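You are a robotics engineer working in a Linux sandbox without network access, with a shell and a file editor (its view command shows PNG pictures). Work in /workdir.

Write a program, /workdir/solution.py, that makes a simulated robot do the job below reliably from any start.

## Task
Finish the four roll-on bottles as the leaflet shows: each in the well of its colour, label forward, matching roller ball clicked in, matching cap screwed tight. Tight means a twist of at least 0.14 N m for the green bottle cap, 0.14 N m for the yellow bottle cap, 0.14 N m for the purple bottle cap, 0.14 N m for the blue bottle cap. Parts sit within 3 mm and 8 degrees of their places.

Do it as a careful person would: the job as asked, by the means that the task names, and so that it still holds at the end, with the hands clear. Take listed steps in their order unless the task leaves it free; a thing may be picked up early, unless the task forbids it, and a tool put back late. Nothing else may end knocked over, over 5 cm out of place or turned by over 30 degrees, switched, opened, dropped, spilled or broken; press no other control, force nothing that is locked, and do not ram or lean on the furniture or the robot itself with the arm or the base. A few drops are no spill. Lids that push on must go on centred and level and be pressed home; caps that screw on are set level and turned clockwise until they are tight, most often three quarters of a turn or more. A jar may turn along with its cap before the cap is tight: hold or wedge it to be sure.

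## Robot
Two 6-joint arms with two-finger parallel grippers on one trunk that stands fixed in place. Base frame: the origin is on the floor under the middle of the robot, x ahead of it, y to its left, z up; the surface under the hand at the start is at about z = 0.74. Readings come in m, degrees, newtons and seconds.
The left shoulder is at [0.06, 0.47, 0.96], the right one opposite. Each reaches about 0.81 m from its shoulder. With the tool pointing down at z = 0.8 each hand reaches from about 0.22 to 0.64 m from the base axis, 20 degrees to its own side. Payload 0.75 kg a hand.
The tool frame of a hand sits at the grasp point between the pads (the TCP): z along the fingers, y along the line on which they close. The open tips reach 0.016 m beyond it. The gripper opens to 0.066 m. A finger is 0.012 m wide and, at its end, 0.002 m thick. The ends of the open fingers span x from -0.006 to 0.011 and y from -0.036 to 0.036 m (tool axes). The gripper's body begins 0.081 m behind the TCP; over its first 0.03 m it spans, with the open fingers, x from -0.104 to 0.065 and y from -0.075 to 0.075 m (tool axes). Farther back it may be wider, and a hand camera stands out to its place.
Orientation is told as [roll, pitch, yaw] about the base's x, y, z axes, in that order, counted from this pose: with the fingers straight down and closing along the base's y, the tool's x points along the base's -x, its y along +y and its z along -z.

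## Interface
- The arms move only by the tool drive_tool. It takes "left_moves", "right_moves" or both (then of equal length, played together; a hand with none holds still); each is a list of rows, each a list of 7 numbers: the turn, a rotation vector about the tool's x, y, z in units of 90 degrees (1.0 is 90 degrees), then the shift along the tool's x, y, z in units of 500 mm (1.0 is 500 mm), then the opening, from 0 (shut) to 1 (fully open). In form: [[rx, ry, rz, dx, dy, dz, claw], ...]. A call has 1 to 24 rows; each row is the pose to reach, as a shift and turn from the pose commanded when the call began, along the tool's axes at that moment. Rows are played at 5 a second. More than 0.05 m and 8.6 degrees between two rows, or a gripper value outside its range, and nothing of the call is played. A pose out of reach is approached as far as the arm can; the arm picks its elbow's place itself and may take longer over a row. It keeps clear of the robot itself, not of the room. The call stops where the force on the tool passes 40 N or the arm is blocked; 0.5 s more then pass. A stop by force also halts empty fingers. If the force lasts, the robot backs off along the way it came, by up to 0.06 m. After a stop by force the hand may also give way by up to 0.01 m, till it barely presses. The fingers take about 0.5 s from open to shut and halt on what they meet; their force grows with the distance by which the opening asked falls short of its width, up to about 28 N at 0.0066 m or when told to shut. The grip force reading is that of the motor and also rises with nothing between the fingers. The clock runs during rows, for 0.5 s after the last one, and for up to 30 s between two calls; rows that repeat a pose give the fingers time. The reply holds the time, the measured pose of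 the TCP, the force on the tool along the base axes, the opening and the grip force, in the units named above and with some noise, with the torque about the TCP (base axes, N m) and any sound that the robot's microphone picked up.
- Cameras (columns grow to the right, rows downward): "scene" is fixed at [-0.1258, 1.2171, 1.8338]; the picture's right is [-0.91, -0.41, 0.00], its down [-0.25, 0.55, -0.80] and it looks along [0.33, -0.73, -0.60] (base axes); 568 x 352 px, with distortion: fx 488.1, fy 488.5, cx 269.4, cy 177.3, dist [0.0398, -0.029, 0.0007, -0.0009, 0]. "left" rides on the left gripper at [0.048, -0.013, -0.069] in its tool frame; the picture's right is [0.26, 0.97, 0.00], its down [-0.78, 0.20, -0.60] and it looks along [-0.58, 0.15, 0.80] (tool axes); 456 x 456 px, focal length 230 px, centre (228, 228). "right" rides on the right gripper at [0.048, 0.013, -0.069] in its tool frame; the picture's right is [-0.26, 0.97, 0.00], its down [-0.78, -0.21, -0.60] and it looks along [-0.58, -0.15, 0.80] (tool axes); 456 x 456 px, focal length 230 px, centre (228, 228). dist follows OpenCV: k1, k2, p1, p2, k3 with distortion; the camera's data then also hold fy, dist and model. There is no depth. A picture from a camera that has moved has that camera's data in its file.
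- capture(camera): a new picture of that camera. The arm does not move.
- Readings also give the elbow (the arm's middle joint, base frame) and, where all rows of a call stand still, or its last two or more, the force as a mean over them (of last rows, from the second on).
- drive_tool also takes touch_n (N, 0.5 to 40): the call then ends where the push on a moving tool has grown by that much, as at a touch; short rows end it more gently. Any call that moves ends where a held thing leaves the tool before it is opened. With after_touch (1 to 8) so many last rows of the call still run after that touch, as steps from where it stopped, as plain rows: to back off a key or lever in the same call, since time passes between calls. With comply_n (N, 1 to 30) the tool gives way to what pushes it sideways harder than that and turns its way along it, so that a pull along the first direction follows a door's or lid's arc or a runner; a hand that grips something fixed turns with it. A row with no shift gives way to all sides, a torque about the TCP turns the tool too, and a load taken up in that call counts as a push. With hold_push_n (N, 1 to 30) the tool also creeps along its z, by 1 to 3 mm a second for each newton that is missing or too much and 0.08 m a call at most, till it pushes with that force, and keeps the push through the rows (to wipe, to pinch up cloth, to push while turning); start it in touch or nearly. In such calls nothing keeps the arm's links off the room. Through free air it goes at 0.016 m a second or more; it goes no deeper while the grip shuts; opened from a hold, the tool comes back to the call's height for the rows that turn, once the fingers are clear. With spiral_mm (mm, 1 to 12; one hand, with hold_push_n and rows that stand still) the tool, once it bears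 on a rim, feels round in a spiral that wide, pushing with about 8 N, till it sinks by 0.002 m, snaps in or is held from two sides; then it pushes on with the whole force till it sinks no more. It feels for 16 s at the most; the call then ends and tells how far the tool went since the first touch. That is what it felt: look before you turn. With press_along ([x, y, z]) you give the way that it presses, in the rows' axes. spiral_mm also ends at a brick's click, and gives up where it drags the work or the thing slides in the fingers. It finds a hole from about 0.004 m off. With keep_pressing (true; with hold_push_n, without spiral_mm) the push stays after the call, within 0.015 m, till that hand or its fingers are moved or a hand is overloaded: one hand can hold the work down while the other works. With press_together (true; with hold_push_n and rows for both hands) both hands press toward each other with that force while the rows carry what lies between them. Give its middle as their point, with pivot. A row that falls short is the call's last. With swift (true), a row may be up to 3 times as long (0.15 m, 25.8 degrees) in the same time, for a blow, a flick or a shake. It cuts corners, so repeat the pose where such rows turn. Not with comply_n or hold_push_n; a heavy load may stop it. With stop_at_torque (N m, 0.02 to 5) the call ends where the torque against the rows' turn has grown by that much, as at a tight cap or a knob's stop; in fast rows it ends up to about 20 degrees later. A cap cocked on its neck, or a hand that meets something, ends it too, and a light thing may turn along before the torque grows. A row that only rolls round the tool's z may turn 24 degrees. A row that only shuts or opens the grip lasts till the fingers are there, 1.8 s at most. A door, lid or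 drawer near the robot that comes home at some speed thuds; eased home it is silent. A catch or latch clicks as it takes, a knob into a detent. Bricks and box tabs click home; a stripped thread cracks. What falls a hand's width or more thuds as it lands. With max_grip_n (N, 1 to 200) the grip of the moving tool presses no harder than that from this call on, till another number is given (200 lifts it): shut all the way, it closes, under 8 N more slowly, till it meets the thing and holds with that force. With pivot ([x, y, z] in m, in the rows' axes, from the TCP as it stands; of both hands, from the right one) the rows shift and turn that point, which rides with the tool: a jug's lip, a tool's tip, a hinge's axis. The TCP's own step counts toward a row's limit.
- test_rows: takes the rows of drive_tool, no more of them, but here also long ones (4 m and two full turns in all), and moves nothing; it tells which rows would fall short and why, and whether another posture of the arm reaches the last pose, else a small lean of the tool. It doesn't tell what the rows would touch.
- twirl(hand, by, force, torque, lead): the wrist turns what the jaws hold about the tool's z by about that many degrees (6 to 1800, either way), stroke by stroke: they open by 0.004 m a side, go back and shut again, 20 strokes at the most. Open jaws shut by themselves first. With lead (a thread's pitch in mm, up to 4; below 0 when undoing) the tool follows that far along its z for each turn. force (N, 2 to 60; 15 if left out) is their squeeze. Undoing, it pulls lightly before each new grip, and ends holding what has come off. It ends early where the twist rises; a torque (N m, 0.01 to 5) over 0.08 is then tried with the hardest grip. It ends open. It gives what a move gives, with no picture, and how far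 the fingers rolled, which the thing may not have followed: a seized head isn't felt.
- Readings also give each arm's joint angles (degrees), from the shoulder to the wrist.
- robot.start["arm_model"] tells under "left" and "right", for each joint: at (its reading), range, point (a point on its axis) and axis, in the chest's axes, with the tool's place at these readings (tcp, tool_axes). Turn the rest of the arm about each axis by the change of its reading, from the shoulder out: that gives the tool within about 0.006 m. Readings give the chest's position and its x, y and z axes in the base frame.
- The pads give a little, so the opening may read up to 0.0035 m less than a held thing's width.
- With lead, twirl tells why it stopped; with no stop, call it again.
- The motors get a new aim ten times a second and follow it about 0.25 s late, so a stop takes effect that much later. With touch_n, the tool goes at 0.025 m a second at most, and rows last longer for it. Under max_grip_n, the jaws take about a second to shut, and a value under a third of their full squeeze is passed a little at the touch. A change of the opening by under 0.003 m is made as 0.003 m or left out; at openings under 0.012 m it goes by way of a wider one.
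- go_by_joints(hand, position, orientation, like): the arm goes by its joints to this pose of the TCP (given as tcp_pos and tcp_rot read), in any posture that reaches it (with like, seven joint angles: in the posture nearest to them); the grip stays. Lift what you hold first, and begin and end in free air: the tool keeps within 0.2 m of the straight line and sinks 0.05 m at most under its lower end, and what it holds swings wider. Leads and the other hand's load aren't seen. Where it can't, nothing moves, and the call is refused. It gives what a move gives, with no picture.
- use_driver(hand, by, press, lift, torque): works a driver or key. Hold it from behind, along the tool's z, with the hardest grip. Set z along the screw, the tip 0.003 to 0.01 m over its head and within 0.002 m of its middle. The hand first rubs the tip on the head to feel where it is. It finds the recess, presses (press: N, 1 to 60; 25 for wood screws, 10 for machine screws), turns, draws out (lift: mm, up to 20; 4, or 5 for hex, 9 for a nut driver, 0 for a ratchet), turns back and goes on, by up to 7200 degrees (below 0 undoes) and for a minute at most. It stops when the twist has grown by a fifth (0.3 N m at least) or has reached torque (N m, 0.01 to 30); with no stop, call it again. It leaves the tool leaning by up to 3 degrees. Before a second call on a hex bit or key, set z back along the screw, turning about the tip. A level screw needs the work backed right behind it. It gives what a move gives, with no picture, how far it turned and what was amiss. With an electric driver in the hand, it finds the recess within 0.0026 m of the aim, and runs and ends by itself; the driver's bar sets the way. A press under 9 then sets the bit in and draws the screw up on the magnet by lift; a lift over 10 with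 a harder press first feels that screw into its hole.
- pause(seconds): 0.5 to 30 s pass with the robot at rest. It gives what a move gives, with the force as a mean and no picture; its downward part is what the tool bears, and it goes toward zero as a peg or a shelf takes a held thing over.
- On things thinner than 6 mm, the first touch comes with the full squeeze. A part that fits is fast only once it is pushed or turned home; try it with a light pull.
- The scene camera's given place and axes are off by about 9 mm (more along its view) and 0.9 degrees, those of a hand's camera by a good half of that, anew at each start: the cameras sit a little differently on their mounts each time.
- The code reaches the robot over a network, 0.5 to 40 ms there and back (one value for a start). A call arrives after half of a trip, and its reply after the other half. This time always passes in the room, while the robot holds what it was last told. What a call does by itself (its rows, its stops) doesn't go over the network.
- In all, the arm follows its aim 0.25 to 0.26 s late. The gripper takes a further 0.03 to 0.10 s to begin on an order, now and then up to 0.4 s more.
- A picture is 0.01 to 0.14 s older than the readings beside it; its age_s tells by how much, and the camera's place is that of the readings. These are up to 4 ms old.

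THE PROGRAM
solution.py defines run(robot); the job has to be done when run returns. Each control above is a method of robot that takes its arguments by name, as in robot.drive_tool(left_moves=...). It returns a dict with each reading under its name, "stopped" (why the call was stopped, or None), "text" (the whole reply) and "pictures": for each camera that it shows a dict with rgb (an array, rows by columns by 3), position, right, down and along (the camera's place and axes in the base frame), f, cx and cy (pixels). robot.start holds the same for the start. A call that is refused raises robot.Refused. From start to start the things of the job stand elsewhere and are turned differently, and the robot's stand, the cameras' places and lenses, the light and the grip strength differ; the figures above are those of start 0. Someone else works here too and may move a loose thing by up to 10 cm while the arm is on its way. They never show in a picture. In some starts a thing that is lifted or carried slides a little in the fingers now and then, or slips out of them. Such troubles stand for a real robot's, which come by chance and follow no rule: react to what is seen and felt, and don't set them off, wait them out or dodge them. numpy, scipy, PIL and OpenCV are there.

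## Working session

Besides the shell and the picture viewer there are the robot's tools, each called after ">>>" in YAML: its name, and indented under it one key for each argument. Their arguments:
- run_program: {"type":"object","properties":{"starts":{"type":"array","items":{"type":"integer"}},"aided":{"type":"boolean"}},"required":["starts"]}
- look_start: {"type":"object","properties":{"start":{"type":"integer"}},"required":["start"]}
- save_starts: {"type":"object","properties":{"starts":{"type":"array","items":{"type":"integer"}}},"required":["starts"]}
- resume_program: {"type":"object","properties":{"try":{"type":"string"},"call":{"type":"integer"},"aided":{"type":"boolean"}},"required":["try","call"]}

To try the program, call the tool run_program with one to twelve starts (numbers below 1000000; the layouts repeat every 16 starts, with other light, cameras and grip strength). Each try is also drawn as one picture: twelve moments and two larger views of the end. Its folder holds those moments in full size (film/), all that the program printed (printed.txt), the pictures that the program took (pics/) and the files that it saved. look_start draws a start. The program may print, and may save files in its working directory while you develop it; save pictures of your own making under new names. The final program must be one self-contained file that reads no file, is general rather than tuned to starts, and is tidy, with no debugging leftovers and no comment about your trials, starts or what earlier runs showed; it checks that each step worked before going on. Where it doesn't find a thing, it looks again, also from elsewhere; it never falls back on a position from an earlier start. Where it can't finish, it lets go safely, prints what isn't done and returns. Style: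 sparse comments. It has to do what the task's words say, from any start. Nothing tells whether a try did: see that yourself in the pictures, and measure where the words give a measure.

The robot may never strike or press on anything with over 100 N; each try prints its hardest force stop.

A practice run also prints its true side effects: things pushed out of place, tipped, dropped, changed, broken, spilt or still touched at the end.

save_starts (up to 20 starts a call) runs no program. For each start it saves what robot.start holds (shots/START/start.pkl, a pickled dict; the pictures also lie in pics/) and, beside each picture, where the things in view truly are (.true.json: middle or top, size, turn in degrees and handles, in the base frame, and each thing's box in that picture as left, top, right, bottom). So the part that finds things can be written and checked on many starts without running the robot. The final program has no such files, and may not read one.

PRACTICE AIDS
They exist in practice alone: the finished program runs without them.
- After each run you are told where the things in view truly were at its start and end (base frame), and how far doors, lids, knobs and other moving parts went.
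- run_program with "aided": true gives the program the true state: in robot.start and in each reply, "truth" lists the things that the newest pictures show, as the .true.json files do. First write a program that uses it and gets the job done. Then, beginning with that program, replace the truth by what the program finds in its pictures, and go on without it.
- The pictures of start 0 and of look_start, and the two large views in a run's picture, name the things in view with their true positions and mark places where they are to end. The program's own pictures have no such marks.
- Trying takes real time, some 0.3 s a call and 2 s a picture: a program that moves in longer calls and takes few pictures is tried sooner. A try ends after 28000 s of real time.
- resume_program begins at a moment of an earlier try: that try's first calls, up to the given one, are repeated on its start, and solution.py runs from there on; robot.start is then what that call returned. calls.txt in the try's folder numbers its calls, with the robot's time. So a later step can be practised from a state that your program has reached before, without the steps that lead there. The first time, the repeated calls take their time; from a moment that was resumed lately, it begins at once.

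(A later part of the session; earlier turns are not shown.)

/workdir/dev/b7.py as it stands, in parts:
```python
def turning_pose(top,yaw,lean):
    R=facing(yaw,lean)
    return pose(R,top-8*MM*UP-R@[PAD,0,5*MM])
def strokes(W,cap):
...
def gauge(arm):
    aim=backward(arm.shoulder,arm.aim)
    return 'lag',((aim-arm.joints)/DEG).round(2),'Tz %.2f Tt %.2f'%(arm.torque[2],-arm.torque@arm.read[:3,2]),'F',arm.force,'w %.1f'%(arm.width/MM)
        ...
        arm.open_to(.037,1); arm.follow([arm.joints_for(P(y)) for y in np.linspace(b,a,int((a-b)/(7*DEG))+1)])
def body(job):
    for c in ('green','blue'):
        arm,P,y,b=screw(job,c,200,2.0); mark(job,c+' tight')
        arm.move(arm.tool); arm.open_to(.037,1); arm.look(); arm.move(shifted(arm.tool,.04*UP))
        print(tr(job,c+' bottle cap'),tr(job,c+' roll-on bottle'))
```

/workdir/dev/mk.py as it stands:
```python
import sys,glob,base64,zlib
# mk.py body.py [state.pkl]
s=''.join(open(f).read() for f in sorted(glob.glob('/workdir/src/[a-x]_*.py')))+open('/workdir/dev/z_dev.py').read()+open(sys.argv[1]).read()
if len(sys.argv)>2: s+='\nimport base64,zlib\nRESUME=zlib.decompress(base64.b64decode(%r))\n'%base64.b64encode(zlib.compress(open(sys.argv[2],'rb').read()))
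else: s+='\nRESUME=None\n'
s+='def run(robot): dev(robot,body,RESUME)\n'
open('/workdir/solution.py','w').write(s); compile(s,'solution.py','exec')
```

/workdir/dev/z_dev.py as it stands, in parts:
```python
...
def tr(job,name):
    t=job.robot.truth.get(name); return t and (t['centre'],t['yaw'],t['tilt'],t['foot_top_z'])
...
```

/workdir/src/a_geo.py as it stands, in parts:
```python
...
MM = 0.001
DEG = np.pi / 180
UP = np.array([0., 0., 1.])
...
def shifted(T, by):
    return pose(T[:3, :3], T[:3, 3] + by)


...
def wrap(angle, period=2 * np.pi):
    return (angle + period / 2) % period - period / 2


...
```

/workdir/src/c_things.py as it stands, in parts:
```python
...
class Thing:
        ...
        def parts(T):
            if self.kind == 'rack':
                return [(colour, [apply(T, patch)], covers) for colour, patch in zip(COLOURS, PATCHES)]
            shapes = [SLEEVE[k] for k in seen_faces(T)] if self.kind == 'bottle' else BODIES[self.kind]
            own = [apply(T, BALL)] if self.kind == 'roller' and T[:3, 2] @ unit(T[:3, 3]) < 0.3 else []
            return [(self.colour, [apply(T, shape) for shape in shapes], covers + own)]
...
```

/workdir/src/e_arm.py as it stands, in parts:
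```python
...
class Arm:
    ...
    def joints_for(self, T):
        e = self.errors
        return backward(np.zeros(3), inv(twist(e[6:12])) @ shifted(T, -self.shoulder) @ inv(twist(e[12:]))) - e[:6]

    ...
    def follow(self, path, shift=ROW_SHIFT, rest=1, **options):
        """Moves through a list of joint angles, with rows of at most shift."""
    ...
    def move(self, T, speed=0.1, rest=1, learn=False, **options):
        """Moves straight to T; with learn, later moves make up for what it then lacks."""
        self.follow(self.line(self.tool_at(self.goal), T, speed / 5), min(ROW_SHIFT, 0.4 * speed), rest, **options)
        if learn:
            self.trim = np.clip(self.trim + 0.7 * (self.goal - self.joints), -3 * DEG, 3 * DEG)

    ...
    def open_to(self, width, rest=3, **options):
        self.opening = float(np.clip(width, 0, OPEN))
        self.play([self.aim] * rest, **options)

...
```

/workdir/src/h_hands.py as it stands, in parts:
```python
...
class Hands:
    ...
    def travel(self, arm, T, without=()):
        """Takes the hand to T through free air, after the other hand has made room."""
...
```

```bash
cd /workdir; head -24 runs/014_start3/printed.txt | cut -c1-200
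```

```text
green left 0.0 95.4690263930364 -84.53097360696358
  #586   90 [-0.6 -1.3  1.3] lag [-0.1 -0.5 -0.2  0.2 -0.5  0.1] Tz 0.02 Tt 0.02 F [-6.4  2.3  1.7] w 23.4 ([0.543, 0.244, 0.831], 83.0, 1) ([0.537, 0.163, 0.756], -89.0)
  #587  180 [-1.7 -0.   1.7] lag [-0.1 -1.7 -0.1  0.2 -0.4 -0. ] Tz 0.02 Tt 0.02 F [ 2.4 -1.5 -1.9] w 23.3 ([0.541, 0.244, 0.83], -8.0, 1) ([0.537, 0.163, 0.756], -89.0)
  #593  270 [ 0.1  0.6 -0.8] lag [-0.3 -0.6 -0.6  0.1 -0.2  0.3] Tz 0.09 Tt 0.09 F [-7.3  3.   1.1] w 23.4 ([0.542, 0.245, 0.829], -97.0, 0) ([0.537, 0.163, 0.756], -89.0)
  #594  360 [-0.2 -0.7 -1. ] lag [-0.1 -2.2  0.2 -0.1 -0.3  0.7] Tz 0.05 Tt 0.05 F [ 8.6 -4.5 -1.5] w 23.4 ([0.542, 0.245, 0.829], 173.0, 0) ([0.537, 0.163, 0.756], -89.0)
  #600  450 [ 0.8 -1.   2.3] lag [-0.1 -0.4  0.1  0.2 -0.9  0.1] Tz 0.03 Tt 0.03 F [-9.3  3.8  5.3] w 23.4 ([0.544, 0.244, 0.828], 83.0, 2) ([0.537, 0.162, 0.756], -89.0)
  #601  540 [-0.7 -1.7  2.3] lag [ 0.  -1.7  0.2  0.3 -0.7  0.4] Tz 0.07 Tt 0.07 F [ 7.5 -2.8  2.3] w 23.4 ([0.542, 0.243, 0.827], -7.0, 2) ([0.537, 0.162, 0.756], -89.0)
  #607  630 [ 0.9  0.5 -1.7] lag [-0.3 -0.8 -0.2  0.3 -0.7  0.1] Tz 0.06 Tt 0.06 F [-5.6  2.8  0.5] w 23.4 ([0.543, 0.245, 0.826], -97.0, 0) ([0.537, 0.162, 0.756], -89.0)
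  #608  720 [ 0.  -1.3 -1.7] lag [-0.1 -2.3  0.3  0.3 -0.6  1.6] Tz 0.28 Tt 0.28 F [ 4.9 -3.8 -0.6] w 23.4 ([0.542, 0.245, 0.826], 174.0, 0) ([0.537, 0.162, 0.756], -89.0)
  #614  740 [-0.3 -1.2 -0.8] lag [ 0.1 -0.7 -0.5  0.3 -0.3  2.2] Tz 0.35 Tt 0.35 F [-8.1  2.7 -0.7] w 23.8 ([0.543, 0.245, 0.826], 170.0, 1) ([0.537, 0.162, 0.756], -89.0)
== green tight call 614 t 957 cpu 2
([0.542, 0.245, 0.825], 171.0, 0, [0.809, 0.842]) ([0.542, 0.245, 0.787], -91.0, 0, [0.75, 0.824])
blue left 20.0 21.68348577425291 -98.31651422574708
  #623   90 [-1.4 -0.9 -1.3] lag [ 0.3 -0.4 -0.9 -0.2 -0.1  0.3] Tz 0.05 Tt 0.02 F [-8.8  5.2  0.6] w 23.3 ([0.543, 0.08, 0.831], 157.0, 1) ([0.537, 0.162, 0.756], -89.0)
  #624  120 [-0.7 -1.4 -1.4] lag [ 0.3 -1.   0.2 -0.1 -0.8  0.8] Tz 0.05 Tt 0.06 F [-11.5   6.3   1.9] w 23.3 ([0.544, 0.08, 0.831], 128.0, 0) ([0.537, 0.162, 0.756], -89.0)
  #629  210 [-0.7 -1.8  2.1] lag [ 0.2 -0.3 -0.4  0.2 -0.3  0.7] Tz 0.05 Tt 0.08 F [-9.8  5.3  3.7] w 23.3 ([0.544, 0.08, 0.83], 38.0, 1) ([0.537, 0.162, 0.756], -89.0)
  #630  240 [-1.2 -2.5  1.9] lag [ 0.3 -0.5 -0.  -0.  -0.6  1.1] Tz 0.10 Tt 0.15 F [-11.1   7.1   4.7] w 23.3 ([0.544, 0.079, 0.83], 9.0, 1) ([0.537, 0.162, 0.756], -89.0)
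  #635  330 [-0.4 -1.1 -0.8] lag [ 0.2 -0.6 -0.8 -0.5  0.   0.5] Tz -0.01 Tt -0.03 F [-4.7  3.6 -0.3] w 23.4 ([0.544, 0.08, 0.832], -81.0, 0) ([0.537, 0.162, 0.756], -89.0)
  #636  360 [-0.4 -1.7 -1.7] lag [ 0.2 -0.7 -0.7 -0.2 -0.1  0.2] Tz 0.06 Tt 0.01 F [-9.9  6.1  0.1] w 23.4 ([0.545, 0.08, 0.831], -111.0, 1) ([0.537, 0.162, 0.756], -89.0)
  #641  450 [-2.4 -2.5  0.2] lag [ 0.4 -0.5 -0.8 -0.4 -0.   0.7] Tz 0.08 Tt 0.07 F [-7.4  4.3  0.9] w 23.6 ([0.542, 0.079, 0.828], 161.0, 2) ([0.537, 0.162, 0.756], -89.0)
  #642  480 [-2.2 -2.6  0.1] lag [ 0.4 -1.1  0.3 -0.3 -0.9  1.3] Tz 0.13 Tt 0.14 F [-11.7   7.8   0.3] w 23.5 ([0.543, 0.079, 0.828], 131.0, 2) ([0.537, 0.162, 0.756], -89.0)
  #647  570 [-1.6 -1.1  0.2] lag [ 0.2 -0.5 -0.9 -0.2  0.   0.2] Tz 0.05 Tt 0.00 F [-8.2  5.2 -0.1] w 23.5 ([0.543, 0.079, 0.828], 41.0, 1) ([0.537, 0.162, 0.756], -89.0)
  #648  600 [-1.7 -1.1 -0.7] lag [ 0.3 -0.7 -0.9 -0.3 -0.1  0.5] Tz 0.06 Tt 0.02 F [-10.8   6.6  -0.1] w 23.5 ([0.543, 0.08, 0.827], 11.0, 1) ([0.537, 0.162, 0.756], -89.0)
  #653  690 [ 0.1 -2.1  2.8] lag [ 0.1 -0.4 -0.5 -0.  -0.5  0.7] Tz 0.04 Tt 0.05 F [-10.4   5.8   3.3] w 23.5 ([0.545, 0.079, 0.826], -78.0, 1) ([0.537, 0.162, 0.756], -89.0)
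```

```bash
cd /workdir; python3 - <<'E'
s=open('/workdir/dev/b7.py').read(); s=s[:s.index('def body')]
s+='''
def rel(job,c):
    a,b=tr(job,c+' bottle cap'),tr(job,c+' roll-on bottle'); return 'rel',wrap(a[1]-b[1],360),'z',a[0][2],'tilt',a[2],'b',b[1]
def probe(job,c,plan,z0=0):
    W=job.world; cap=W.parts['cap',c]; arm,lean,a,b=strokes(W,cap); print(c,arm.side,lean/DEG)
    top=cap.place+16.5*MM*UP-z0*UP
    P=lambda y,d=0: turning_pose(top-d*UP,y,lean)
    arm.opening=.037; job.travel(arm,shifted(P(a),.03*UP)); arm.move(shifted(P(a),.015*UP),learn=True); turned=0
    for grip,chunks in plan:
        arm.move(P(a,turned),.04,learn=True); arm.open_to(0,1,max_grip_n=grip); y=a; print(' grip',grip,arm.reply[arm.side+'_grasp_force'])
        for d in chunks:
            n=int(np.ceil(d/5)); path=[]
            for s in range(n):
                y-=d/n*DEG; turned+=(not z0)*d/n/360*2.7*MM; path.append(arm.joints_for(P(y,turned+1*MM)))
            arm.follow(path,rest=2); g=gauge(arm)
            print('   %3.0f'%((a-y)/DEG),'lag %.1f'%g[1][5],g[2],*rel(job,c))
        arm.open_to(.037,1); arm.follow([arm.joints_for(P(y,turned)) for y in np.linspace(y,a,int((a-y)/(7*DEG))+2)]); print('   free',*rel(job,c))
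    arm.move(shifted(arm.tool,.04*UP))
def body(job):
    arm=job.busy; arm.move(arm.tool); arm.open_to(.037,1); arm.move(shifted(arm.tool,.04*UP))
    probe(job,'blue',[(g,[15,15,15]) for g in (14,20,200)],.0054)
    probe(job,'yellow',[(20,[175])]*4+[(20,[4]*9+[15,15])]+[(g,[15,15]) for g in (12,16,24)]+[(200,[30,60,60])])
'''
open('/workdir/dev/b8.py','w').write(s)
E
python3 dev/mk.py dev/b8.py runs/014_start3/state_654.pkl
```

```text
(no output)
```

>>> resume_program:
  try: "014_start3"
  call: 654
  aided: true

```text
start 3: the program ran to its end; ended at 1239 s after 99 calls; force stops 0; side effects: none; picture: runs/015_start3/film.png
truly, at the start (base frame, m): bottle rack middle [0.537, 0.163, 0.756], turned -89.0 degrees; green roll-on bottle middle [0.494, -0.034, 0.777], turned 98.0 degrees; yellow roll-on bottle middle [0.437, 0.214, 0.777], turned 127.0 degrees; purple roll-on bottle middle [0.336, 0.14, 0.777], turned -28.0 degrees; blue roll-on bottle middle [0.379, 0.303, 0.777], turned -135.0 degrees; green roller ball insert middle [0.594, -0.076, 0.748], turned 32.0 degrees; green bottle cap middle [0.351, -0.129, 0.752], turned 159.0 degrees; yellow roller ball insert middle [0.536, 0.331, 0.749], turned 8.0 degrees; yellow bottle cap middle [0.62, -0.213, 0.752], turned -34.0 degrees; purple roller ball insert middle [0.512, -0.081, 0.749], turned 5.0 degrees; purple bottle cap middle [0.477, -0.195, 0.752], turned 70.0 degrees; blue roller ball insert middle [0.421, -0.072, 0.748], turned 118.0 degrees; blue bottle cap middle [0.419, 0.122, 0.752], turned -163.0 degrees; warmer chimney middle [0.39, -0.32, 0.767], turned -90.0 degrees; brass collar middle [0.485, -0.285, 0.747], turned -90.0 degrees; tea light middle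 [0.38, -0.41, 0.748], turned -90.0 degrees
truly, at the end (base frame, m): bottle rack middle [0.537, 0.162, 0.756], turned -89.0 degrees; green roll-on bottle middle [0.542, 0.245, 0.787], turned -91.0 degrees; yellow roll-on bottle middle [0.543, 0.19, 0.787], turned -91.0 degrees; purple roll-on bottle middle [0.544, 0.135, 0.787], turned -89.0 degrees; blue roll-on bottle middle [0.544, 0.08, 0.787], turned -92.0 degrees; green bottle cap middle [0.542, 0.245, 0.825], turned 171.0 degrees; yellow bottle cap middle [0.543, 0.19, 0.825], turned -157.0 degrees; purple bottle cap middle [0.544, 0.135, 0.831], turned -155.0 degrees; blue bottle cap middle [0.544, 0.08, 0.825], turned -115.0 degrees; roller holder middle [0.625, 0.06, 0.746], turned -90.0 degrees; roll-on leaflet middle [0.77, 0.076, 0.873], turned -87.0 degrees; tea light middle [0.38, -0.41, 0.748], turned -90.0 degrees; warmer chimney middle [0.39, -0.32, 0.767], turned -90.0 degrees; warmer base middle [0.5, -0.39, 0.747], turned -90.0 degrees; melting cup middle [0.59, -0.315, 0.762], turned -90.0 degrees
.22 rel -24.0 z 0.826 tilt 0 b -92.0
    30 lag 0.4 Tz 0.13 Tt 0.08 rel -24.0 z 0.825 tilt 0 b -92.0
    45 lag 1.2 Tz 0.26 Tt 0.20 rel -24.0 z 0.826 tilt 0 b -92.0
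   free rel -23.0 z 0.825 tilt 0 b -92.0
 grip 200 32.0
    15 lag 2.7 Tz 0.47 Tt 0.41 rel -24.0 z 0.826 tilt 0 b -92.0
    30 lag 1.8 Tz 0.27 Tt 0.22 rel -24.0 z 0.826 tilt 0 b -92.0
    45 lag 2.3 Tz 0.43 Tt 0.37 rel -24.0 z 0.826 tilt 0 b -92.0
   free rel -23.0 z 0.825 tilt 0 b -92.0
yellow left 0.0
 grip 20 18.7
   175 lag 1.9 Tz 0.05 Tt 0.05 rel 122.0 z 0.834 tilt 3 b -89.0
   free rel 123.0 z 0.83 tilt 0 b -90.0
 grip 20 19.2
   175 lag 1.9 Tz 0.01 Tt 0.02 rel -51.0 z 0.829 tilt 1 b -91.0
   free rel -50.0 z 0.829 tilt 0 b -91.0
 grip 20 18.6
   175 lag 2.1 Tz 0.06 Tt 0.07 rel 134.0 z 0.827 tilt 0 b -91.0
   free rel 135.0 z 0.827 tilt 0 b -91.0
 grip 20 18.3
   175 lag 2.5 Tz 0.01 Tt 0.01 rel -39.0 z 0.827 tilt 0 b -92.0
   free rel -39.0 z 0.826 tilt 0 b -91.0
 grip 20 18.5
     4 lag 2.4 Tz 0.09 Tt 0.09 rel -42.0 z 0.826 tilt 1 b -91.0
     8 lag 2.8 Tz 0.12 Tt 0.12 rel -45.0 z 0.826 tilt 1 b -92.0
    12 lag 2.9 Tz 0.21 Tt 0.21 rel -48.0 z 0.826 tilt 1 b -92.0
    16 lag 2.6 Tz 0.15 Tt 0.15 rel -52.0 z 0.826 tilt 0 b -92.0
    20 lag 2.6 Tz 0.15 Tt 0.15 rel -52.0 z 0.826 tilt 0 b -92.0
    24 lag 2.7 Tz 0.13 Tt 0.13 rel -52.0 z 0.826 tilt 0 b -92.0
    28 lag 2.9 Tz 0.19 Tt 0.19 rel -52.0 z 0.826 tilt 0 b -92.0
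    32 lag 3.1 Tz 0.22 Tt 0.22 rel -55.0 z 0.826 tilt 0 b -92.0
    36 lag 3.1 Tz 0.21 Tt 0.21 rel -58.0 z 0.826 tilt 0 b -92.0
    51 lag 3.7 Tz 0.32 Tt 0.32 rel -65.0 z 0.826 tilt 0 b -92.0
    66 lag 3.0 Tz 0.18 Tt 0.18 rel -65.0 z 0.826 tilt 0 b -92.0
   free rel -65.0 z 0.825 tilt 0 b -92.0
 grip 12 9.1
    15 lag 2.4 Tz 0.12 Tt 0.12 rel -65.0 z 0.826 tilt 0 b -92.0
    30 lag 2.1 Tz 0.11 Tt 0.11 rel -65.0 z 0.825 tilt 0 b -92.0
   free rel -65.0 z 0.825 tilt 0 b -92.0
 grip 16 14.5
    15 lag 3.2 Tz 0.25 Tt 0.25 rel -65.0 z 0.826 tilt 0 b -92.0
    30 lag 2.5 Tz 0.12 Tt 0.12 rel -65.0 z 0.825 tilt 0 b -92.0
   free rel -65.0 z 0.825 tilt 0 b -92.0
 grip 24 21.3
    15 lag 3.7 Tz 0.28 Tt 0.28 rel -65.0 z 0.826 tilt 0 b -92.0
    30 lag 3.0 Tz 0.22 Tt 0.22 rel -65.0 z 0.826 tilt 0 b -92.0
   free rel -65.0 z 0.825 tilt 0 b -92.0
 grip 200 31.8
    30 lag 4.1 Tz 0.36 Tt 0.36 rel -66.0 z 0.826 tilt 0 b -92.0
    90 lag 4.1 Tz 0.40 Tt 0.40 rel -66.0 z 0.826 tilt 0 b -92.0
   150 lag 4.3 Tz 0.42 Tt 0.42 rel -66.0 z 0.826 tilt 1 b -92.0
   free rel -66.0 z 0.825 tilt 0 b -91.0
```

```bash
cd /workdir; head -24 runs/015_start3/printed.txt | cut -c1-200
```

```text
blue left 20.0
 grip 14 12.6
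    15 lag 0.4 Tz 0.18 Tt 0.12 rel -15.0 z 0.826 tilt 0 b -92.0
    30 lag 1.2 Tz 0.20 Tt 0.15 rel -17.0 z 0.826 tilt 0 b -92.0
    45 lag 0.8 Tz 0.18 Tt 0.13 rel -19.0 z 0.826 tilt 0 b -92.0
   free rel -19.0 z 0.826 tilt 0 b -91.0
 grip 20 18.6
    15 lag 1.5 Tz 0.28 Tt 0.22 rel -24.0 z 0.826 tilt 0 b -92.0
    30 lag 0.4 Tz 0.13 Tt 0.08 rel -24.0 z 0.825 tilt 0 b -92.0
    45 lag 1.2 Tz 0.26 Tt 0.20 rel -24.0 z 0.826 tilt 0 b -92.0
   free rel -23.0 z 0.825 tilt 0 b -92.0
 grip 200 32.0
    15 lag 2.7 Tz 0.47 Tt 0.41 rel -24.0 z 0.826 tilt 0 b -92.0
    30 lag 1.8 Tz 0.27 Tt 0.22 rel -24.0 z 0.826 tilt 0 b -92.0
    45 lag 2.3 Tz 0.43 Tt 0.37 rel -24.0 z 0.826 tilt 0 b -92.0
   free rel -23.0 z 0.825 tilt 0 b -92.0
yellow left 0.0
 grip 20 18.7
   175 lag 1.9 Tz 0.05 Tt 0.05 rel 122.0 z 0.834 tilt 3 b -89.0
   free rel 123.0 z 0.83 tilt 0 b -90.0
 grip 20 19.2
   175 lag 1.9 Tz 0.01 Tt 0.02 rel -51.0 z 0.829 tilt 1 b -91.0
   free rel -50.0 z 0.829 tilt 0 b -91.0
 grip 20 18.6
```

```bash
cd /workdir && ls . src dev runs && wc -l src/*.py && cat src/a_geo.py src/b_vis.py
```

```text
.:
dev
pics
runs
shots
solution.py
src
start0
v

dev:
b1.py
b2.py
b3.py
b4.py
b5.py
b6.py
b7.py
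b8.py
base0.py
cal0.pkl
cal0.py
cams.pkl
caps.pkl
col.pkl
crop.py
e1.py
e2.py
e3.py
e4.py
ed.py
kin.py
lv.py
mk.py
ml.py
mont.py
mont2.py
mv.py
off.py
sv.py
t1.py
t10.py
t11.py
t12.py
t13.py
t14.py
t15.py
t16.py
t17.py
t18.py
t19.py
t2.py
t20.py
t21.py
t22.py
t23.py
t24.py
t25.py
t26.py
t27.py
t28.py
t29.py
t3.py
t30.py
t4.py
t5.py
t6.py
t7.py
t8.py
t9.py
top.py
truth.py
vis0.py
w0.pkl
w1.pkl
w10.pkl
w12.pkl
w14.pkl
w15.pkl
w2.pkl
w3.pkl
w5.pkl
w6.pkl
w7.pkl
w9.pkl
z.py
z_dev.py

runs:
002_start1
003_start0
004_start0
005_start0
005_start2
005_start9
006_start17
006_start20
007_start0
007_start1
007_start10
007_start12
007_start14
007_start15
007_start2
007_start3
007_start5
007_start6
007_start7
007_start9
008_start0
008_start1
009_start1
010_start1
011_start1
012_start1
013_start0
013_start1
013_start2
013_start3
013_start5
013_start7
014_start3
015_start3

src:
a_geo.py
b_vis.py
c_things.py
d_world.py
e_arm.py
f_plan.py
g_grips.py
h_hands.py
i_job.py
  136 src/a_geo.py
  237 src/b_vis.py
  186 src/c_things.py
  206 src/d_world.py
  155 src/e_arm.py
  207 src/f_plan.py
  151 src/g_grips.py
  190 src/h_hands.py
  109 src/i_job.py
 1577 total
"""Finishes four roll-on bottles: bottles into the rack, rollers clicked in, caps screwed tight."""
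import itertools

import cv2
import numpy as np
from scipy.spatial.transform import Rotation

COLOURS = ('green', 'yellow', 'purple', 'blue')
TABLE = 0.74
MM = 0.001
DEG = np.pi / 180
UP = np.array([0., 0., 1.])


class Trouble(Exception):
    """A step did not work."""


class Changed(Trouble):
    """A thing is not where it was."""


# ---------------------------------------------------------------- geometry

def rot_x(a):
    c, s = np.cos(a), np.sin(a)
    return np.array([[1., 0, 0], [0, c, -s], [0, s, c]])


def rot_y(a):
    c, s = np.cos(a), np.sin(a)
    return np.array([[c, 0, s], [0, 1., 0], [-s, 0, c]])


def rot_z(a):
    c, s = np.cos(a), np.sin(a)
    return np.array([[c, -s, 0], [s, c, 0], [0, 0, 1.]])


def turn(vector):
    return cv2.Rodrigues(np.asarray(vector, float))[0]


def pose(R=None, p=(0, 0, 0)):
    T = np.eye(4)
    T[:3, 3] = p
    if R is not None:
        T[:3, :3] = R
    return T


def inv(T):
    return pose(T[:3, :3].T, -T[:3, :3].T @ T[:3, 3])


def apply(T, points):
    return np.asarray(points) @ T[:3, :3].T + T[:3, 3]


def shifted(T, by):
    return pose(T[:3, :3], T[:3, 3] + by)


def twist(x):
    return pose(turn(x[3:6]), x[:3])


def untwist(T):
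    return np.concatenate([T[:3, 3], Rotation.from_matrix(T[:3, :3]).as_rotvec()])


def norm(v):
    return float(np.linalg.norm(v))


def unit(v):
    return np.asarray(v) / (norm(v) + 1e-12)


def wrap(angle, period=2 * np.pi):
    return (angle + period / 2) % period - period / 2


def heading(v):
    return np.arctan2(v[1], v[0])


def ramp(x, a, b):
    return np.clip((x - a) / (b - a), 0, 1)


def box(x, y, z):
    """Corners of a box whose extents are given in mm."""
    return np.array(list(itertools.product(x, y, z)), float) * MM


def lathe(*profile, n=32):
    """Points of a round body whose (radius, height) pairs are given in mm."""
    a = np.arange(n) * 2 * np.pi / n
    return np.vstack([np.column_stack([r * np.cos(a), r * np.sin(a), np.full(n, z)]) for r, z in profile]) * MM


# ---------------------------------------------------------------- kinematics

DOWN = np.diag([-1., 1., -1.])
SIDES = {'left': 1, 'right': -1}
UPPER_ARM, ELBOW_BEND = np.hypot(0.3, 0.05955), np.arctan2(0.05955, 0.3)
FOREARM, HAND = 0.3, 0.1997


def facing(yaw, lean=0., roll=0.):
    """Tool axes with the fingers leaning toward the heading yaw and the camera behind them."""
    return rot_z(yaw) @ rot_x(roll) @ rot_y(-lean) @ DOWN


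def forward(shoulder, q):
    """The tool's pose and the elbow's place at the joint angles q."""
    waist = rot_z(q[0])
    elbow = shoulder + waist @ rot_y(q[1] + ELBOW_BEND)[:, 2] * UPPER_ARM
    forearm = waist @ rot_y(q[1] + q[2])
    R = forearm @ rot_z(q[3]) @ rot_y(q[4]) @ rot_z(q[5])
    return pose(R, elbow + forearm[:, 2] * FOREARM + R[:, 2] * HAND), elbow


def backward(shoulder, T):
    """The joint angles for a tool pose; out of reach, the arm is stretched toward it."""
    w = T[:3, 3] - T[:3, 2] * HAND - shoulder
    waist = heading(w)
    bend = np.arccos(np.clip((w @ w - UPPER_ARM ** 2 - FOREARM ** 2) / (2 * UPPER_ARM * FOREARM), -1, 1))
    upper = np.arctan2(np.hypot(w[0], w[1]), w[2]) - np.arctan2(FOREARM * np.sin(bend),
                                                                UPPER_ARM + FOREARM * np.cos(bend))
    M = (rot_z(waist) @ rot_y(upper + bend)).T @ T[:3, :3]
    return np.array([waist, upper - ELBOW_BEND, bend + ELBOW_BEND, np.arctan2(M[1, 2], M[0, 2]),
                     np.arccos(np.clip(M[2, 2], -1, 1)), np.arctan2(M[2, 1], -M[2, 0])])


# ---------------------------------------------------------------- pictures

WOOD = np.array([0.32, -0.46])
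MOUNTS = {'left': pose(turn(np.radians([-31.15, -23.98, 72.42])), [0.0478, -0.0127, -0.069]),
          'right': pose(turn(np.radians([-25.7, -33.37, 100.8])), [0.0478, 0.0127, -0.069])}
BLADE = np.array([[8.09, 0.3, 15.56], [7.9, 1.93, 15.97], [-1.49, 0, 14.31], [18.69, 24.43, -36.39],
                  [-27.33, 7.26, -57.08], [18, 5.5, -37.8], [-1.3, 1, 13.8]]) * MM
KNUCKLE = np.array([[18, 5, -34], [25, 5, -41], [25, 26, -41], [19, 26, -35], [20, 6, -62], [20, 27, -62],
                    [-27, 7, -53], [-27, 7, -62], [-27, 26, -62], [25, 6, -52], [25, 27, -52]]) * MM


def jaws(shape, width):
    return [(shape + [0, width / 2, 0]) * [1, sign, 1] for sign in (-1, 1)]


def sample(image, uv):
    uv = uv.astype(np.float32)
    return cv2.remap(image, uv[..., 0], uv[..., 1], cv2.INTER_LINEAR, borderMode=cv2.BORDER_REPLICATE)


class View:
    """A hand camera's picture; u and v are its log colour ratios, balanced on the wooden table."""

    def __init__(self, picture, arm=None, joints=None, width=0.066):
        self.rgb = np.asarray(picture['rgb'], np.float32)
        self.f, self.centre = picture['f'], np.array([picture['cx'], picture['cy']]) - 0.5
        self.arm, self.joints, self.width = arm, joints, width
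        smooth = cv2.GaussianBlur(self.rgb, (0, 0), 0.7)
        log = np.log(smooth + 4)
        u, v, self.value = log[..., 0] - log[..., 1], log[..., 2] - log[..., 1], smooth.max(2)
        wood = (abs(u - WOOD[0] - 0.03) < 0.15) & (abs(v - WOOD[1]) < 0.25) & (self.value > 60)
        self.wood = np.array([np.median(u[wood]), np.median(v[wood])]) if wood.mean() > 0.05 else WOOD
        cast = np.clip(self.wood - WOOD, -0.1, 0.1) * 0.7
        self.u, self.v = (u - cast[0]).astype(np.float32), (v - cast[1]).astype(np.float32)
        self.scores = {}

    @property
    def tool(self):
        return self.arm.tool_at(self.joints)

    @property
    def camera(self):
        return self.tool @ self.arm.mount

    def fingers(self):
        back = inv(self.arm.mount)
        return [apply(back, jaw) for shape in (BLADE, KNUCKLE) for jaw in jaws(shape, self.width)]

    def score(self, name):
        if name not in self.scores:
            u, v, value = self.u, self.v, self.value
            if name == 'green':
                m = np.minimum(ramp(u + 0.06 * v, 0.1, -0.1), ramp(v - 0.3 * u, -0.15, -0.35)) * ramp(value, 14, 30)
            elif name == 'blue':
                m = np.minimum(ramp(u + 0.3 * v, 0.02, -0.14), ramp(v, -0.34, -0.16)) * ramp(value, 20, 38)
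            elif name == 'purple':
                m = np.minimum(ramp(u, 0.04, 0.18), ramp(v + 1.2 * u, 0.2, 0.52))
                m = np.minimum(m, ramp(u - 0.6 * v, 0.72, 0.54)) * ramp(value, 20, 38)
            elif name == 'yellow':
                m = np.minimum(ramp(u + 0.1 * v, 0.48, 0.34), ramp(u, -0.02, 0.1))
                m = np.minimum(m, ramp(v + 0.9 * (u - 0.28), -0.62, -0.92)) * ramp(value, 30, 55)
            elif name == 'amber':
                m = np.minimum(ramp(v, -0.7, -1.0), ramp(u, 0.42, 0.54)) * ramp(value, 14, 30)
            else:
                m = -0.8 * np.log(value + 10)
            self.scores[name] = m.astype(np.float32)
        return self.scores[name]

    def project(self, points):
        return points[..., :2] / np.maximum(points[..., 2:], 1e-3) * self.f + self.centre

    def within(self, uv, margin=3):
        return ((uv > margin) & (uv < np.array(self.value.shape[::-1]) - 1 - margin)).all(-1)

    def on_plane(self, uv, height, camera):
        ray = camera[:3, :3] @ np.append((uv - self.centre) / self.f, 1)
        return camera[:3, 3] + ray * (height - camera[2, 3]) / min(ray[2], -1e-3)

    def mask(self, shapes, grow=0):
        m = np.zeros(self.value.shape, np.uint8)
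        for shape in shapes:
            if shape[:, 2].min() > 0.002:
                cv2.fillConvexPoly(m, np.round(Hull(self, shape).uv).astype(np.int32), 1)
        return cv2.dilate(m, np.ones((2 * grow + 1,) * 2, np.uint8)) > 0


class Hull:
    """The outline of a convex shape in a picture."""

    def __init__(self, view, shape):
        uv = view.project(shape)
        order = cv2.convexHull(uv.astype(np.float32), returnPoints=False)[:, 0]
        self.points, self.uv = shape[order], uv[order]
        edge = np.roll(self.uv, -1, 0) - self.uv
        self.lengths = np.linalg.norm(edge, axis=1) + 1e-9
        self.normals = np.column_stack([edge[:, 1], -edge[:, 0]]) / self.lengths[:, None]

    def holds(self, uv, margin=0.):
        return (uv @ self.normals.T - (self.uv * self.normals).sum(1) < margin).all(1)

    def samples(self, step):
        ends = np.concatenate([[0], np.cumsum(self.lengths)])
        along = np.arange(step / 2, min(ends[-1], 4000), step)
        k = np.searchsorted(ends, along) - 1
        a = along - ends[k]
        sharp = (self.normals * np.roll(self.normals, 1, 0)).sum(1) < 0.8
        keep = ~(sharp[k] & (a < 1.2) | np.roll(sharp, -1)[k] & (self.lengths[k] - a < 1.2))
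        a = (a / self.lengths[k])[:, None]
        start, end = self.points[k], np.roll(self.points, -1, 0)[k]
        a = a * start[:, 2:] / (a * start[:, 2:] + (1 - a) * end[:, 2:])
        return (start * (1 - a) + end * a)[keep], self.normals[k][keep]


def outline(view, shapes, covers, step=2.):
    """Points (camera frame) and picture normals on the visible border of a union of convex shapes."""
    hulls = [Hull(view, shape) for shape in shapes if shape[:, 2].min() > 0.01]
    covers = [Hull(view, shape) for shape in covers if shape[:, 2].min() > 0.002]
    rows = [np.zeros((0, 5))]
    for hull in hulls:
        points, normals = hull.samples(step)
        uv = view.project(points)
        keep = view.within(uv)
        for other in hulls:
            if other is not hull:
                keep &= ~other.holds(uv + 0.6 * normals, 0.3)
        for cover in covers:
            keep &= ~cover.holds(uv, 2.5)
        rows.append(np.hstack([points, normals])[keep])
    rows = np.vstack(rows)
    return rows[:, :3], rows[:, 3:]


def find_edges(view, name, uv, normals, reach):
    """How far along each normal the colour ends, and how clear that edge is."""
    half = int(2 * reach)
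    t = np.arange(-half - 6, half + 7) * 0.5
    total = np.cumsum(sample(view.score(name), uv[:, None] + t[:, None] * normals[:, None]), 1)
    i = np.arange(6, 2 * half + 7)
    fall = (total[:, i - 1] - total[:, i - 5] - total[:, i + 4] + total[:, i]) / 4
    best = np.argmax(fall * (1 - 0.35 * (t[i] / reach) ** 2), 1)
    offset, fine = t[i][best], np.arange(-12, 13) * 0.25
    for _ in range(2):
        profile = sample(view.rgb, uv[:, None] + (offset[:, None] + fine)[..., None] * normals[:, None])
        contrast = profile[:, 2:6].mean(1) - profile[:, -6:-2].mean(1)
        level = np.einsum('ntc,nc->nt', profile, contrast)
        slope = np.maximum(level[:, :-2] - level[:, 2:], 0)[:, 3:-3] ** 2
        offset = offset + (slope * fine[4:-4]).sum(1) / (slope.sum(1) + 1e-9)
    strength = np.linalg.norm(contrast, axis=1) / (profile.mean((1, 2)) + 40)
    return offset, ramp(fall[np.arange(len(uv)), best], 0.2, 0.45) * ramp(strength, 0.04, 0.15)


class Fit:
    """Moves a rigid model until its outline lies on the picture's colour edges.

    model(T) lists (colour, shapes, covers) in the camera frame for the model's pose T there. The guess
    is trusted to spread (three shifts, three turns) along axes, given in the camera frame.
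    """

    def __init__(self, view, model, guess, spread, axes=None, start=None, reaches=(6, 4, 3, 2)):
        self.T = guess if start is None else start
        self.good = self.seen = 0.
        self.axes = np.eye(3) if axes is None else axes
        prior = np.diag(np.append(spread, 0.15) ** -2.)
        for reach in reaches:
            found = self.measure(view, model, reach)
            if found is None:
                self.good = self.seen = 0.
                return
            J, offset, clear = found
            back = np.append(self.difference(guess), 0)
            x, scale = np.zeros(7), max(0.5, 0.3 * reach)
            for _ in range(6):
                weight = clear / (1 + ((offset - J @ x) / scale) ** 2) ** (2 if reach <= 3 else 1) / (1.4 * scale) ** 2
                data = J.T @ (J * weight[:, None])
                x = np.linalg.solve(data + prior, J.T @ (weight * offset) + prior @ back)
            self.T = pose(turn(self.axes @ x[3:6]) @ self.T[:3, :3], self.T[:3, 3] + self.axes @ x[:3])
        error = offset - J @ x
        hits = clear * np.exp(-0.5 * (error / 0.8) ** 4)
        self.good, self.seen = hits.mean(), 2 * hits.sum()
        self.spread = np.sqrt(np.diag(np.linalg.inv(data + prior)))[:6]
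        pull = J.T @ (weight * error)
        share = data[:6, 6] / (data[6, 6] + prior[6, 6])
        self.information = data[:6, :6] - np.outer(share, data[6, :6])
        self.pull = pull[:6] - share * (pull[6] - prior[6, 6] * x[6])

    def difference(self, T):
        """The shift and turn from the fitted pose to T, along the fit's axes."""
        spin = Rotation.from_matrix(T[:3, :3] @ self.T[:3, :3].T).as_rotvec()
        return np.concatenate([(T[:3, 3] - self.T[:3, 3]) @ self.axes, spin @ self.axes])

    def measure(self, view, model, reach):
        rows = []
        for name, shapes, covers in model(self.T):
            points, normals = outline(view, shapes, covers)
            if len(points):
                g = np.column_stack([normals, -(normals * points[:, :2]).sum(1) / points[:, 2]]) * view.f / points[:, 2:]
                rows.append(np.column_stack([g @ self.axes, np.cross(points - self.T[:3, 3], g) @ self.axes,
                                             np.ones(len(g)),
                                             *find_edges(view, name, view.project(points), normals, reach)]))
        if sum(map(len, rows)) < 8:
            return None
        rows = np.vstack(rows)
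        return rows[:, :7], rows[:, 7], rows[:, 8]


def best_shift(view, model, T, shifts, blur=1.5):
    """Of the shifts (camera frame), the one that puts the model's outline best on its colour's edge."""
    total = np.zeros(len(shifts))
    for name, shapes, covers in model(T):
        points, normals = outline(view, shapes, covers, 5.)
        if len(points):
            uv, score = view.project(points + shifts[:, None]), cv2.GaussianBlur(view.score(name), (0, 0), blur)
            total += np.clip(sample(score, uv - 2.5 * normals) - sample(score, uv + 2.5 * normals), -0.1, 0.6).sum(1)
    return shifted(T, shifts[np.argmax(total)])


def lattice(reach, step):
    ticks = [np.arange(-r, r + 1e-9, step) for r in np.broadcast_to(reach, 3)]
    return np.stack(np.meshgrid(*ticks), -1).reshape(-1, 3)


def find_mount(views, side):
    """The camera's true place on the hand, from where it sees the open fingers."""
    first = views[0]
    mean = View(dict(rgb=np.mean([view.rgb for view in views], 0), f=first.f,
                     cx=first.centre[0] + 0.5, cy=first.centre[1] + 0.5))
    pairs = list(zip(jaws(BLADE, first.width), jaws(KNUCKLE, first.width)))

    def model(T):
        return [('dark', [apply(T, blade)], [apply(T, knuckle)]) for blade, knuckle in pairs]

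    guess = inv(MOUNTS[side])
    start = best_shift(mean, model, guess, lattice(18 * MM, 1.5 * MM))
    fit = Fit(mean, model, guess, [5 * MM] * 3 + [0.3 * DEG] * 3, start=start, reaches=(6, 4, 3, 2, 2))
    return inv(fit.T), fit.good
```

```bash
cd /workdir && cat src/c_things.py
```

```text
# ---------------------------------------------------------------- the things

PITCH, RACK_TOP, WELL_Y, WELL_FLOOR = 55.0, 32.2, 6.0, 10.0
BOTTLE_HEIGHT = 74.0
PATCHES = [box([x - 15.27, x + 15.27], [-33.3, -15.7], [RACK_TOP]) for x in (np.arange(4) - 1.5) * PITCH]
SLEEVE = [np.array([[x, y, z] for x, y in ((14.4, -14.8), (14.8, -14.4), (14.8, 14.4), (14.4, 14.8))
                    for z in (5.4, 51.5)]) @ rot_z(k * np.pi / 2).T * MM for k in range(4)]
BODIES = {
    'rack': [box([-118, 118], [-38, 38], [0, RACK_TOP])],
    'bottle': [box([-15, 15], [-15, 15], [0, 57]), lathe((9, 57), (9, BOTTLE_HEIGHT), n=12)],
    'roller': [lathe((5.24, -11.5), (6.34, -10.08), (6.34, -3.67)), lathe((8.7, -3.67), (8.7, -2)),
               lathe((7.92, -2), (7.92, 6.16), (5.58, 8.44))],
    'cap': [lathe((12.5, -16.5), (12.5, 15.3), (11.2, 16.5))],
}
BALL = lathe((4.6, 8.5), (3.6, 10.3), (1.5, 11.5), n=12)
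WIDTHS = {'bottle': 30 * MM, 'roller': 16.5 * MM, 'cap': 25 * MM}
LYING = {'roller': (8.6 * MM, 95 * DEG), 'cap': (12.5 * MM, 90 * DEG)}


def resting(kind, x, y, yaw):
    """The pose of a thing on the table; a lying one's z runs from its lower end to its head, along yaw."""
    height, tilt = LYING.get(kind, (0, 0))
    return pose(rot_z(yaw) @ rot_y(tilt), [x, y, TABLE + height])


def seen_faces(T):
    eye = inv(T)[:3, 3]
    return [k for k in range(4) if rot_z(k * np.pi / 2)[:, 0] @ eye > 0.025]


class Thing:
    """The rack, a bottle (label on its -y), a roller or a cap. state: lost, loose, held or fitted."""

    def __init__(self, kind, colour=None, T=None):
        self.kind, self.colour, self.T = kind, colour, T
        self.state = 'lost' if T is None else 'loose'
        self.clues = []

    def __str__(self):
        return f'{self.colour} {self.kind}' if self.colour else self.kind

    @property
    def place(self):
        return self.T[:3, 3]

    @property
    def yaw(self):
        return heading(self.T[:3, 2 if self.kind in LYING else 0])

    def model(self, covers):
        """Its coloured parts for a Fit."""
        def parts(T):
            if self.kind == 'rack':
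                return [(colour, [apply(T, patch)], covers) for colour, patch in zip(COLOURS, PATCHES)]
            shapes = [SLEEVE[k] for k in seen_faces(T)] if self.kind == 'bottle' else BODIES[self.kind]
            own = [apply(T, BALL)] if self.kind == 'roller' and T[:3, 2] @ unit(T[:3, 3]) < 0.3 else []
            return [(self.colour, [apply(T, shape) for shape in shapes], covers + own)]
        return parts


COMPASS = np.array([[np.cos(a), np.sin(a)] for a in np.arange(24) * np.pi / 12])
GUESSES = {'bottle': (np.arange(0, 90, 10) * DEG, 28 * MM), 'cap': (np.arange(0, 180, 10) * DEG, 12.5 * MM),
           'roller': (np.arange(0, 360, 15) * DEG, 8.6 * MM), 'patch': (np.arange(0, 180, 10) * DEG, RACK_TOP * MM)}


def blobs(view, colour):
    """The colour's blobs as (middle, extent in each direction, whether that extent is in sight)."""
    hidden = view.mask(view.fingers(), 3)
    mask = ((view.score(colour) > 0.5) & ~hidden).astype(np.uint8)
    mask = cv2.morphologyEx(mask, cv2.MORPH_CLOSE, np.ones((3, 3)))
    beside = cv2.dilate(hidden.astype(np.uint8), np.ones((5, 5))) > 0
    for contour in cv2.findContours(mask, cv2.RETR_EXTERNAL, cv2.CHAIN_APPROX_NONE)[0]:
        if cv2.contourArea(contour) > 45:
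            uv = contour[:, 0]
            cut = beside[uv[:, 1], uv[:, 0]] | ~view.within(uv, 1)
            reach = (uv - uv.mean(0)) @ COMPASS.T
            whole = ~((reach > reach.max(0) - 0.7) & cut[:, None]).any(0)
            if whole.mean() > 0.6:
                yield uv.mean(0), reach.max(0) + 0.4, whole


def match_blob(view, camera, kind, middle, extent, whole):
    """The kind's resting pose that best explains a blob, as (misfit, x, y, yaw)."""
    yaws, height = GUESSES[kind]
    spot, back = view.on_plane(middle, TABLE + height, camera), inv(camera)
    best = (np.inf, 0, 0, 0)
    if not (0.15 < spot[0] < 0.8 and abs(spot[1]) < 0.55 and norm(spot - camera[:3, 3]) < 0.5):
        return best
    for yaw in yaws:
        T = back @ resting(kind, spot[0], spot[1], yaw)
        shapes = ([PATCHES[0] - PATCHES[0].mean(0) * [1, 1, 0]] if kind == 'patch' else
                  [SLEEVE[k] for k in seen_faces(T)] if kind == 'bottle' else BODIES[kind])
        if shapes:
            shown = ((view.project(apply(T, np.vstack(shapes))) - middle) @ COMPASS.T).max(0)
            A, size = np.column_stack([COMPASS, shown])[whole], shown.mean()
            x = np.linalg.solve(A.T @ A, A.T @ (extent - shown)[whole])
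            form = np.std(A @ x - (extent - shown)[whole])
            misfit = np.hypot(form / (0.3 + 0.025 * size), x[2] / (0.07 + 0.5 / size))
            if misfit < best[0]:
                best = (misfit, *view.on_plane(middle + x[:2], TABLE + height, camera)[:2], yaw)
    return best


class Hint:
    """What a blob in a picture may be."""

    def __init__(self, view, kind, colour, weight, x, y, yaw):
        self.view, self.kind, self.colour, self.weight = view, kind, colour, weight
        self.place, self.yaw = np.array([x, y]), yaw


def hints_in(view, colours=COLOURS):
    camera, hints = view.camera, []
    for colour in colours:
        for middle, extent, whole in blobs(view, colour):
            matches = {kind: match_blob(view, camera, kind, middle, extent, whole) for kind in GUESSES}
            limit = min(3., min(match[0] for match in matches.values()) + 1)
            trust = min(1., extent.mean() / 12) * whole.mean() ** 2
            hints += [Hint(view, kind, colour, trust * np.exp(-misfit ** 2 / 4), *where)
                      for kind, (misfit, *where) in matches.items() if misfit < limit]
    return hints


def clusters(hints, radius):
    """Groups of hints at one place, the weightiest first."""
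    groups = []
    while hints:
        near = [[b for b in hints if norm(a.place - b.place) < radius] for a in hints]
        groups.append(max(near, key=lambda group: sum(hint.weight for hint in group)))
        hints = [hint for hint in hints if hint not in groups[-1]]
    return groups


def rack_from(hints, radius):
    """The rack's pose on which most of the coloured patches agree, and those patches."""
    patches = [hint for hint in hints if hint.kind == 'patch']
    middles = np.array([PATCHES[COLOURS.index(hint.colour)].mean(0) for hint in patches])
    best = (0, None, [])
    for (i, a), (j, b) in itertools.combinations(enumerate(patches), 2):
        gap = middles[j] - middles[i]
        if a.view is b.view and gap[0] and abs(norm(b.place - a.place) / norm(gap) - 1) < 0.12:
            yaw = heading(b.place - a.place) - heading(gap)
            T = resting('rack', *(a.place - (rot_z(yaw) @ middles[i])[:2]), yaw)
            near = [hint for hint, at in zip(patches, apply(T, middles)) if norm(hint.place - at[:2]) < radius]
            weight = sum(hint.weight for hint in near) * len({hint.colour for hint in near})
            if weight > best[0]:
                best = (weight, T, near)
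    return best[1:]


def label_clue(view, bottle, T, hidden):
    """For each face of the bottle, evidence for (above 0) or against its bearing the label."""
    clue, eye = np.zeros(4), inv(T)[:3, 3]
    grid = np.array([[14.8, y, z] for z in range(12, 47) for y in range(-11, 12)]) * MM
    score, level = view.score(bottle.colour), view.rgb.min(2)
    for k in range(4):
        points = grid @ rot_z(k * np.pi / 2).T
        frontal = unit(eye - points.mean(0)) @ rot_z(k * np.pi / 2)[:, 0]
        uv = view.project(apply(T, points)).reshape(35, 23, 2)
        shown = (view.within(uv) & (sample(hidden, uv) < 0.5)).all(1)
        if frontal < 0.25 or not shown[10:25].all():
            continue
        rows = np.log(sample(level, uv).mean(1) + 8)
        plain = shown & (sample(score, uv).mean(1) > 0.7)
        if plain.sum() >= 6:
            band = np.convolve(rows, np.ones(5) / 5, 'same')[13:22].max() - np.percentile(rows[plain], 30)
            size = frontal * view.f * 8 * MM / norm(eye)
            clue[k] = ramp(size, 1.5, 5) * np.clip((band - 0.2) / 0.1, -1.3, 2)
    return clue


def opening_clue(view, cap, T, hidden):
    """Evidence that the cap is open at its -z end (above 0) or at the other; a hollow darkens toward its near rim."""
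    eye = inv(T)[:3, 3]
    end = np.sign(eye[2])
    frontal = unit(eye - [0, 0, end * 0.0165])[2] * end
    points = lathe(*[(r, end * 16.5) for r in (3, 5, 6.5, 8, 11.3)], n=24)
    uv = view.project(apply(T, points))[None]
    if frontal < 0.3 or not (view.within(uv) & (sample(hidden, uv) < 0.5)).all():
        return 0.
    level = np.log(sample(view.rgb, uv)[0, :-24].mean(1) + 8)
    slope = np.polyfit(points[:-24, :2] @ unit(eye[:2]) / (20 * MM), level, 1)[0]
    size = frontal * view.f * 20 * MM / norm(eye)
    return end * ramp(size, 7, 18) * np.clip((slope + 0.15) / 0.3, -2, 1.5)
```

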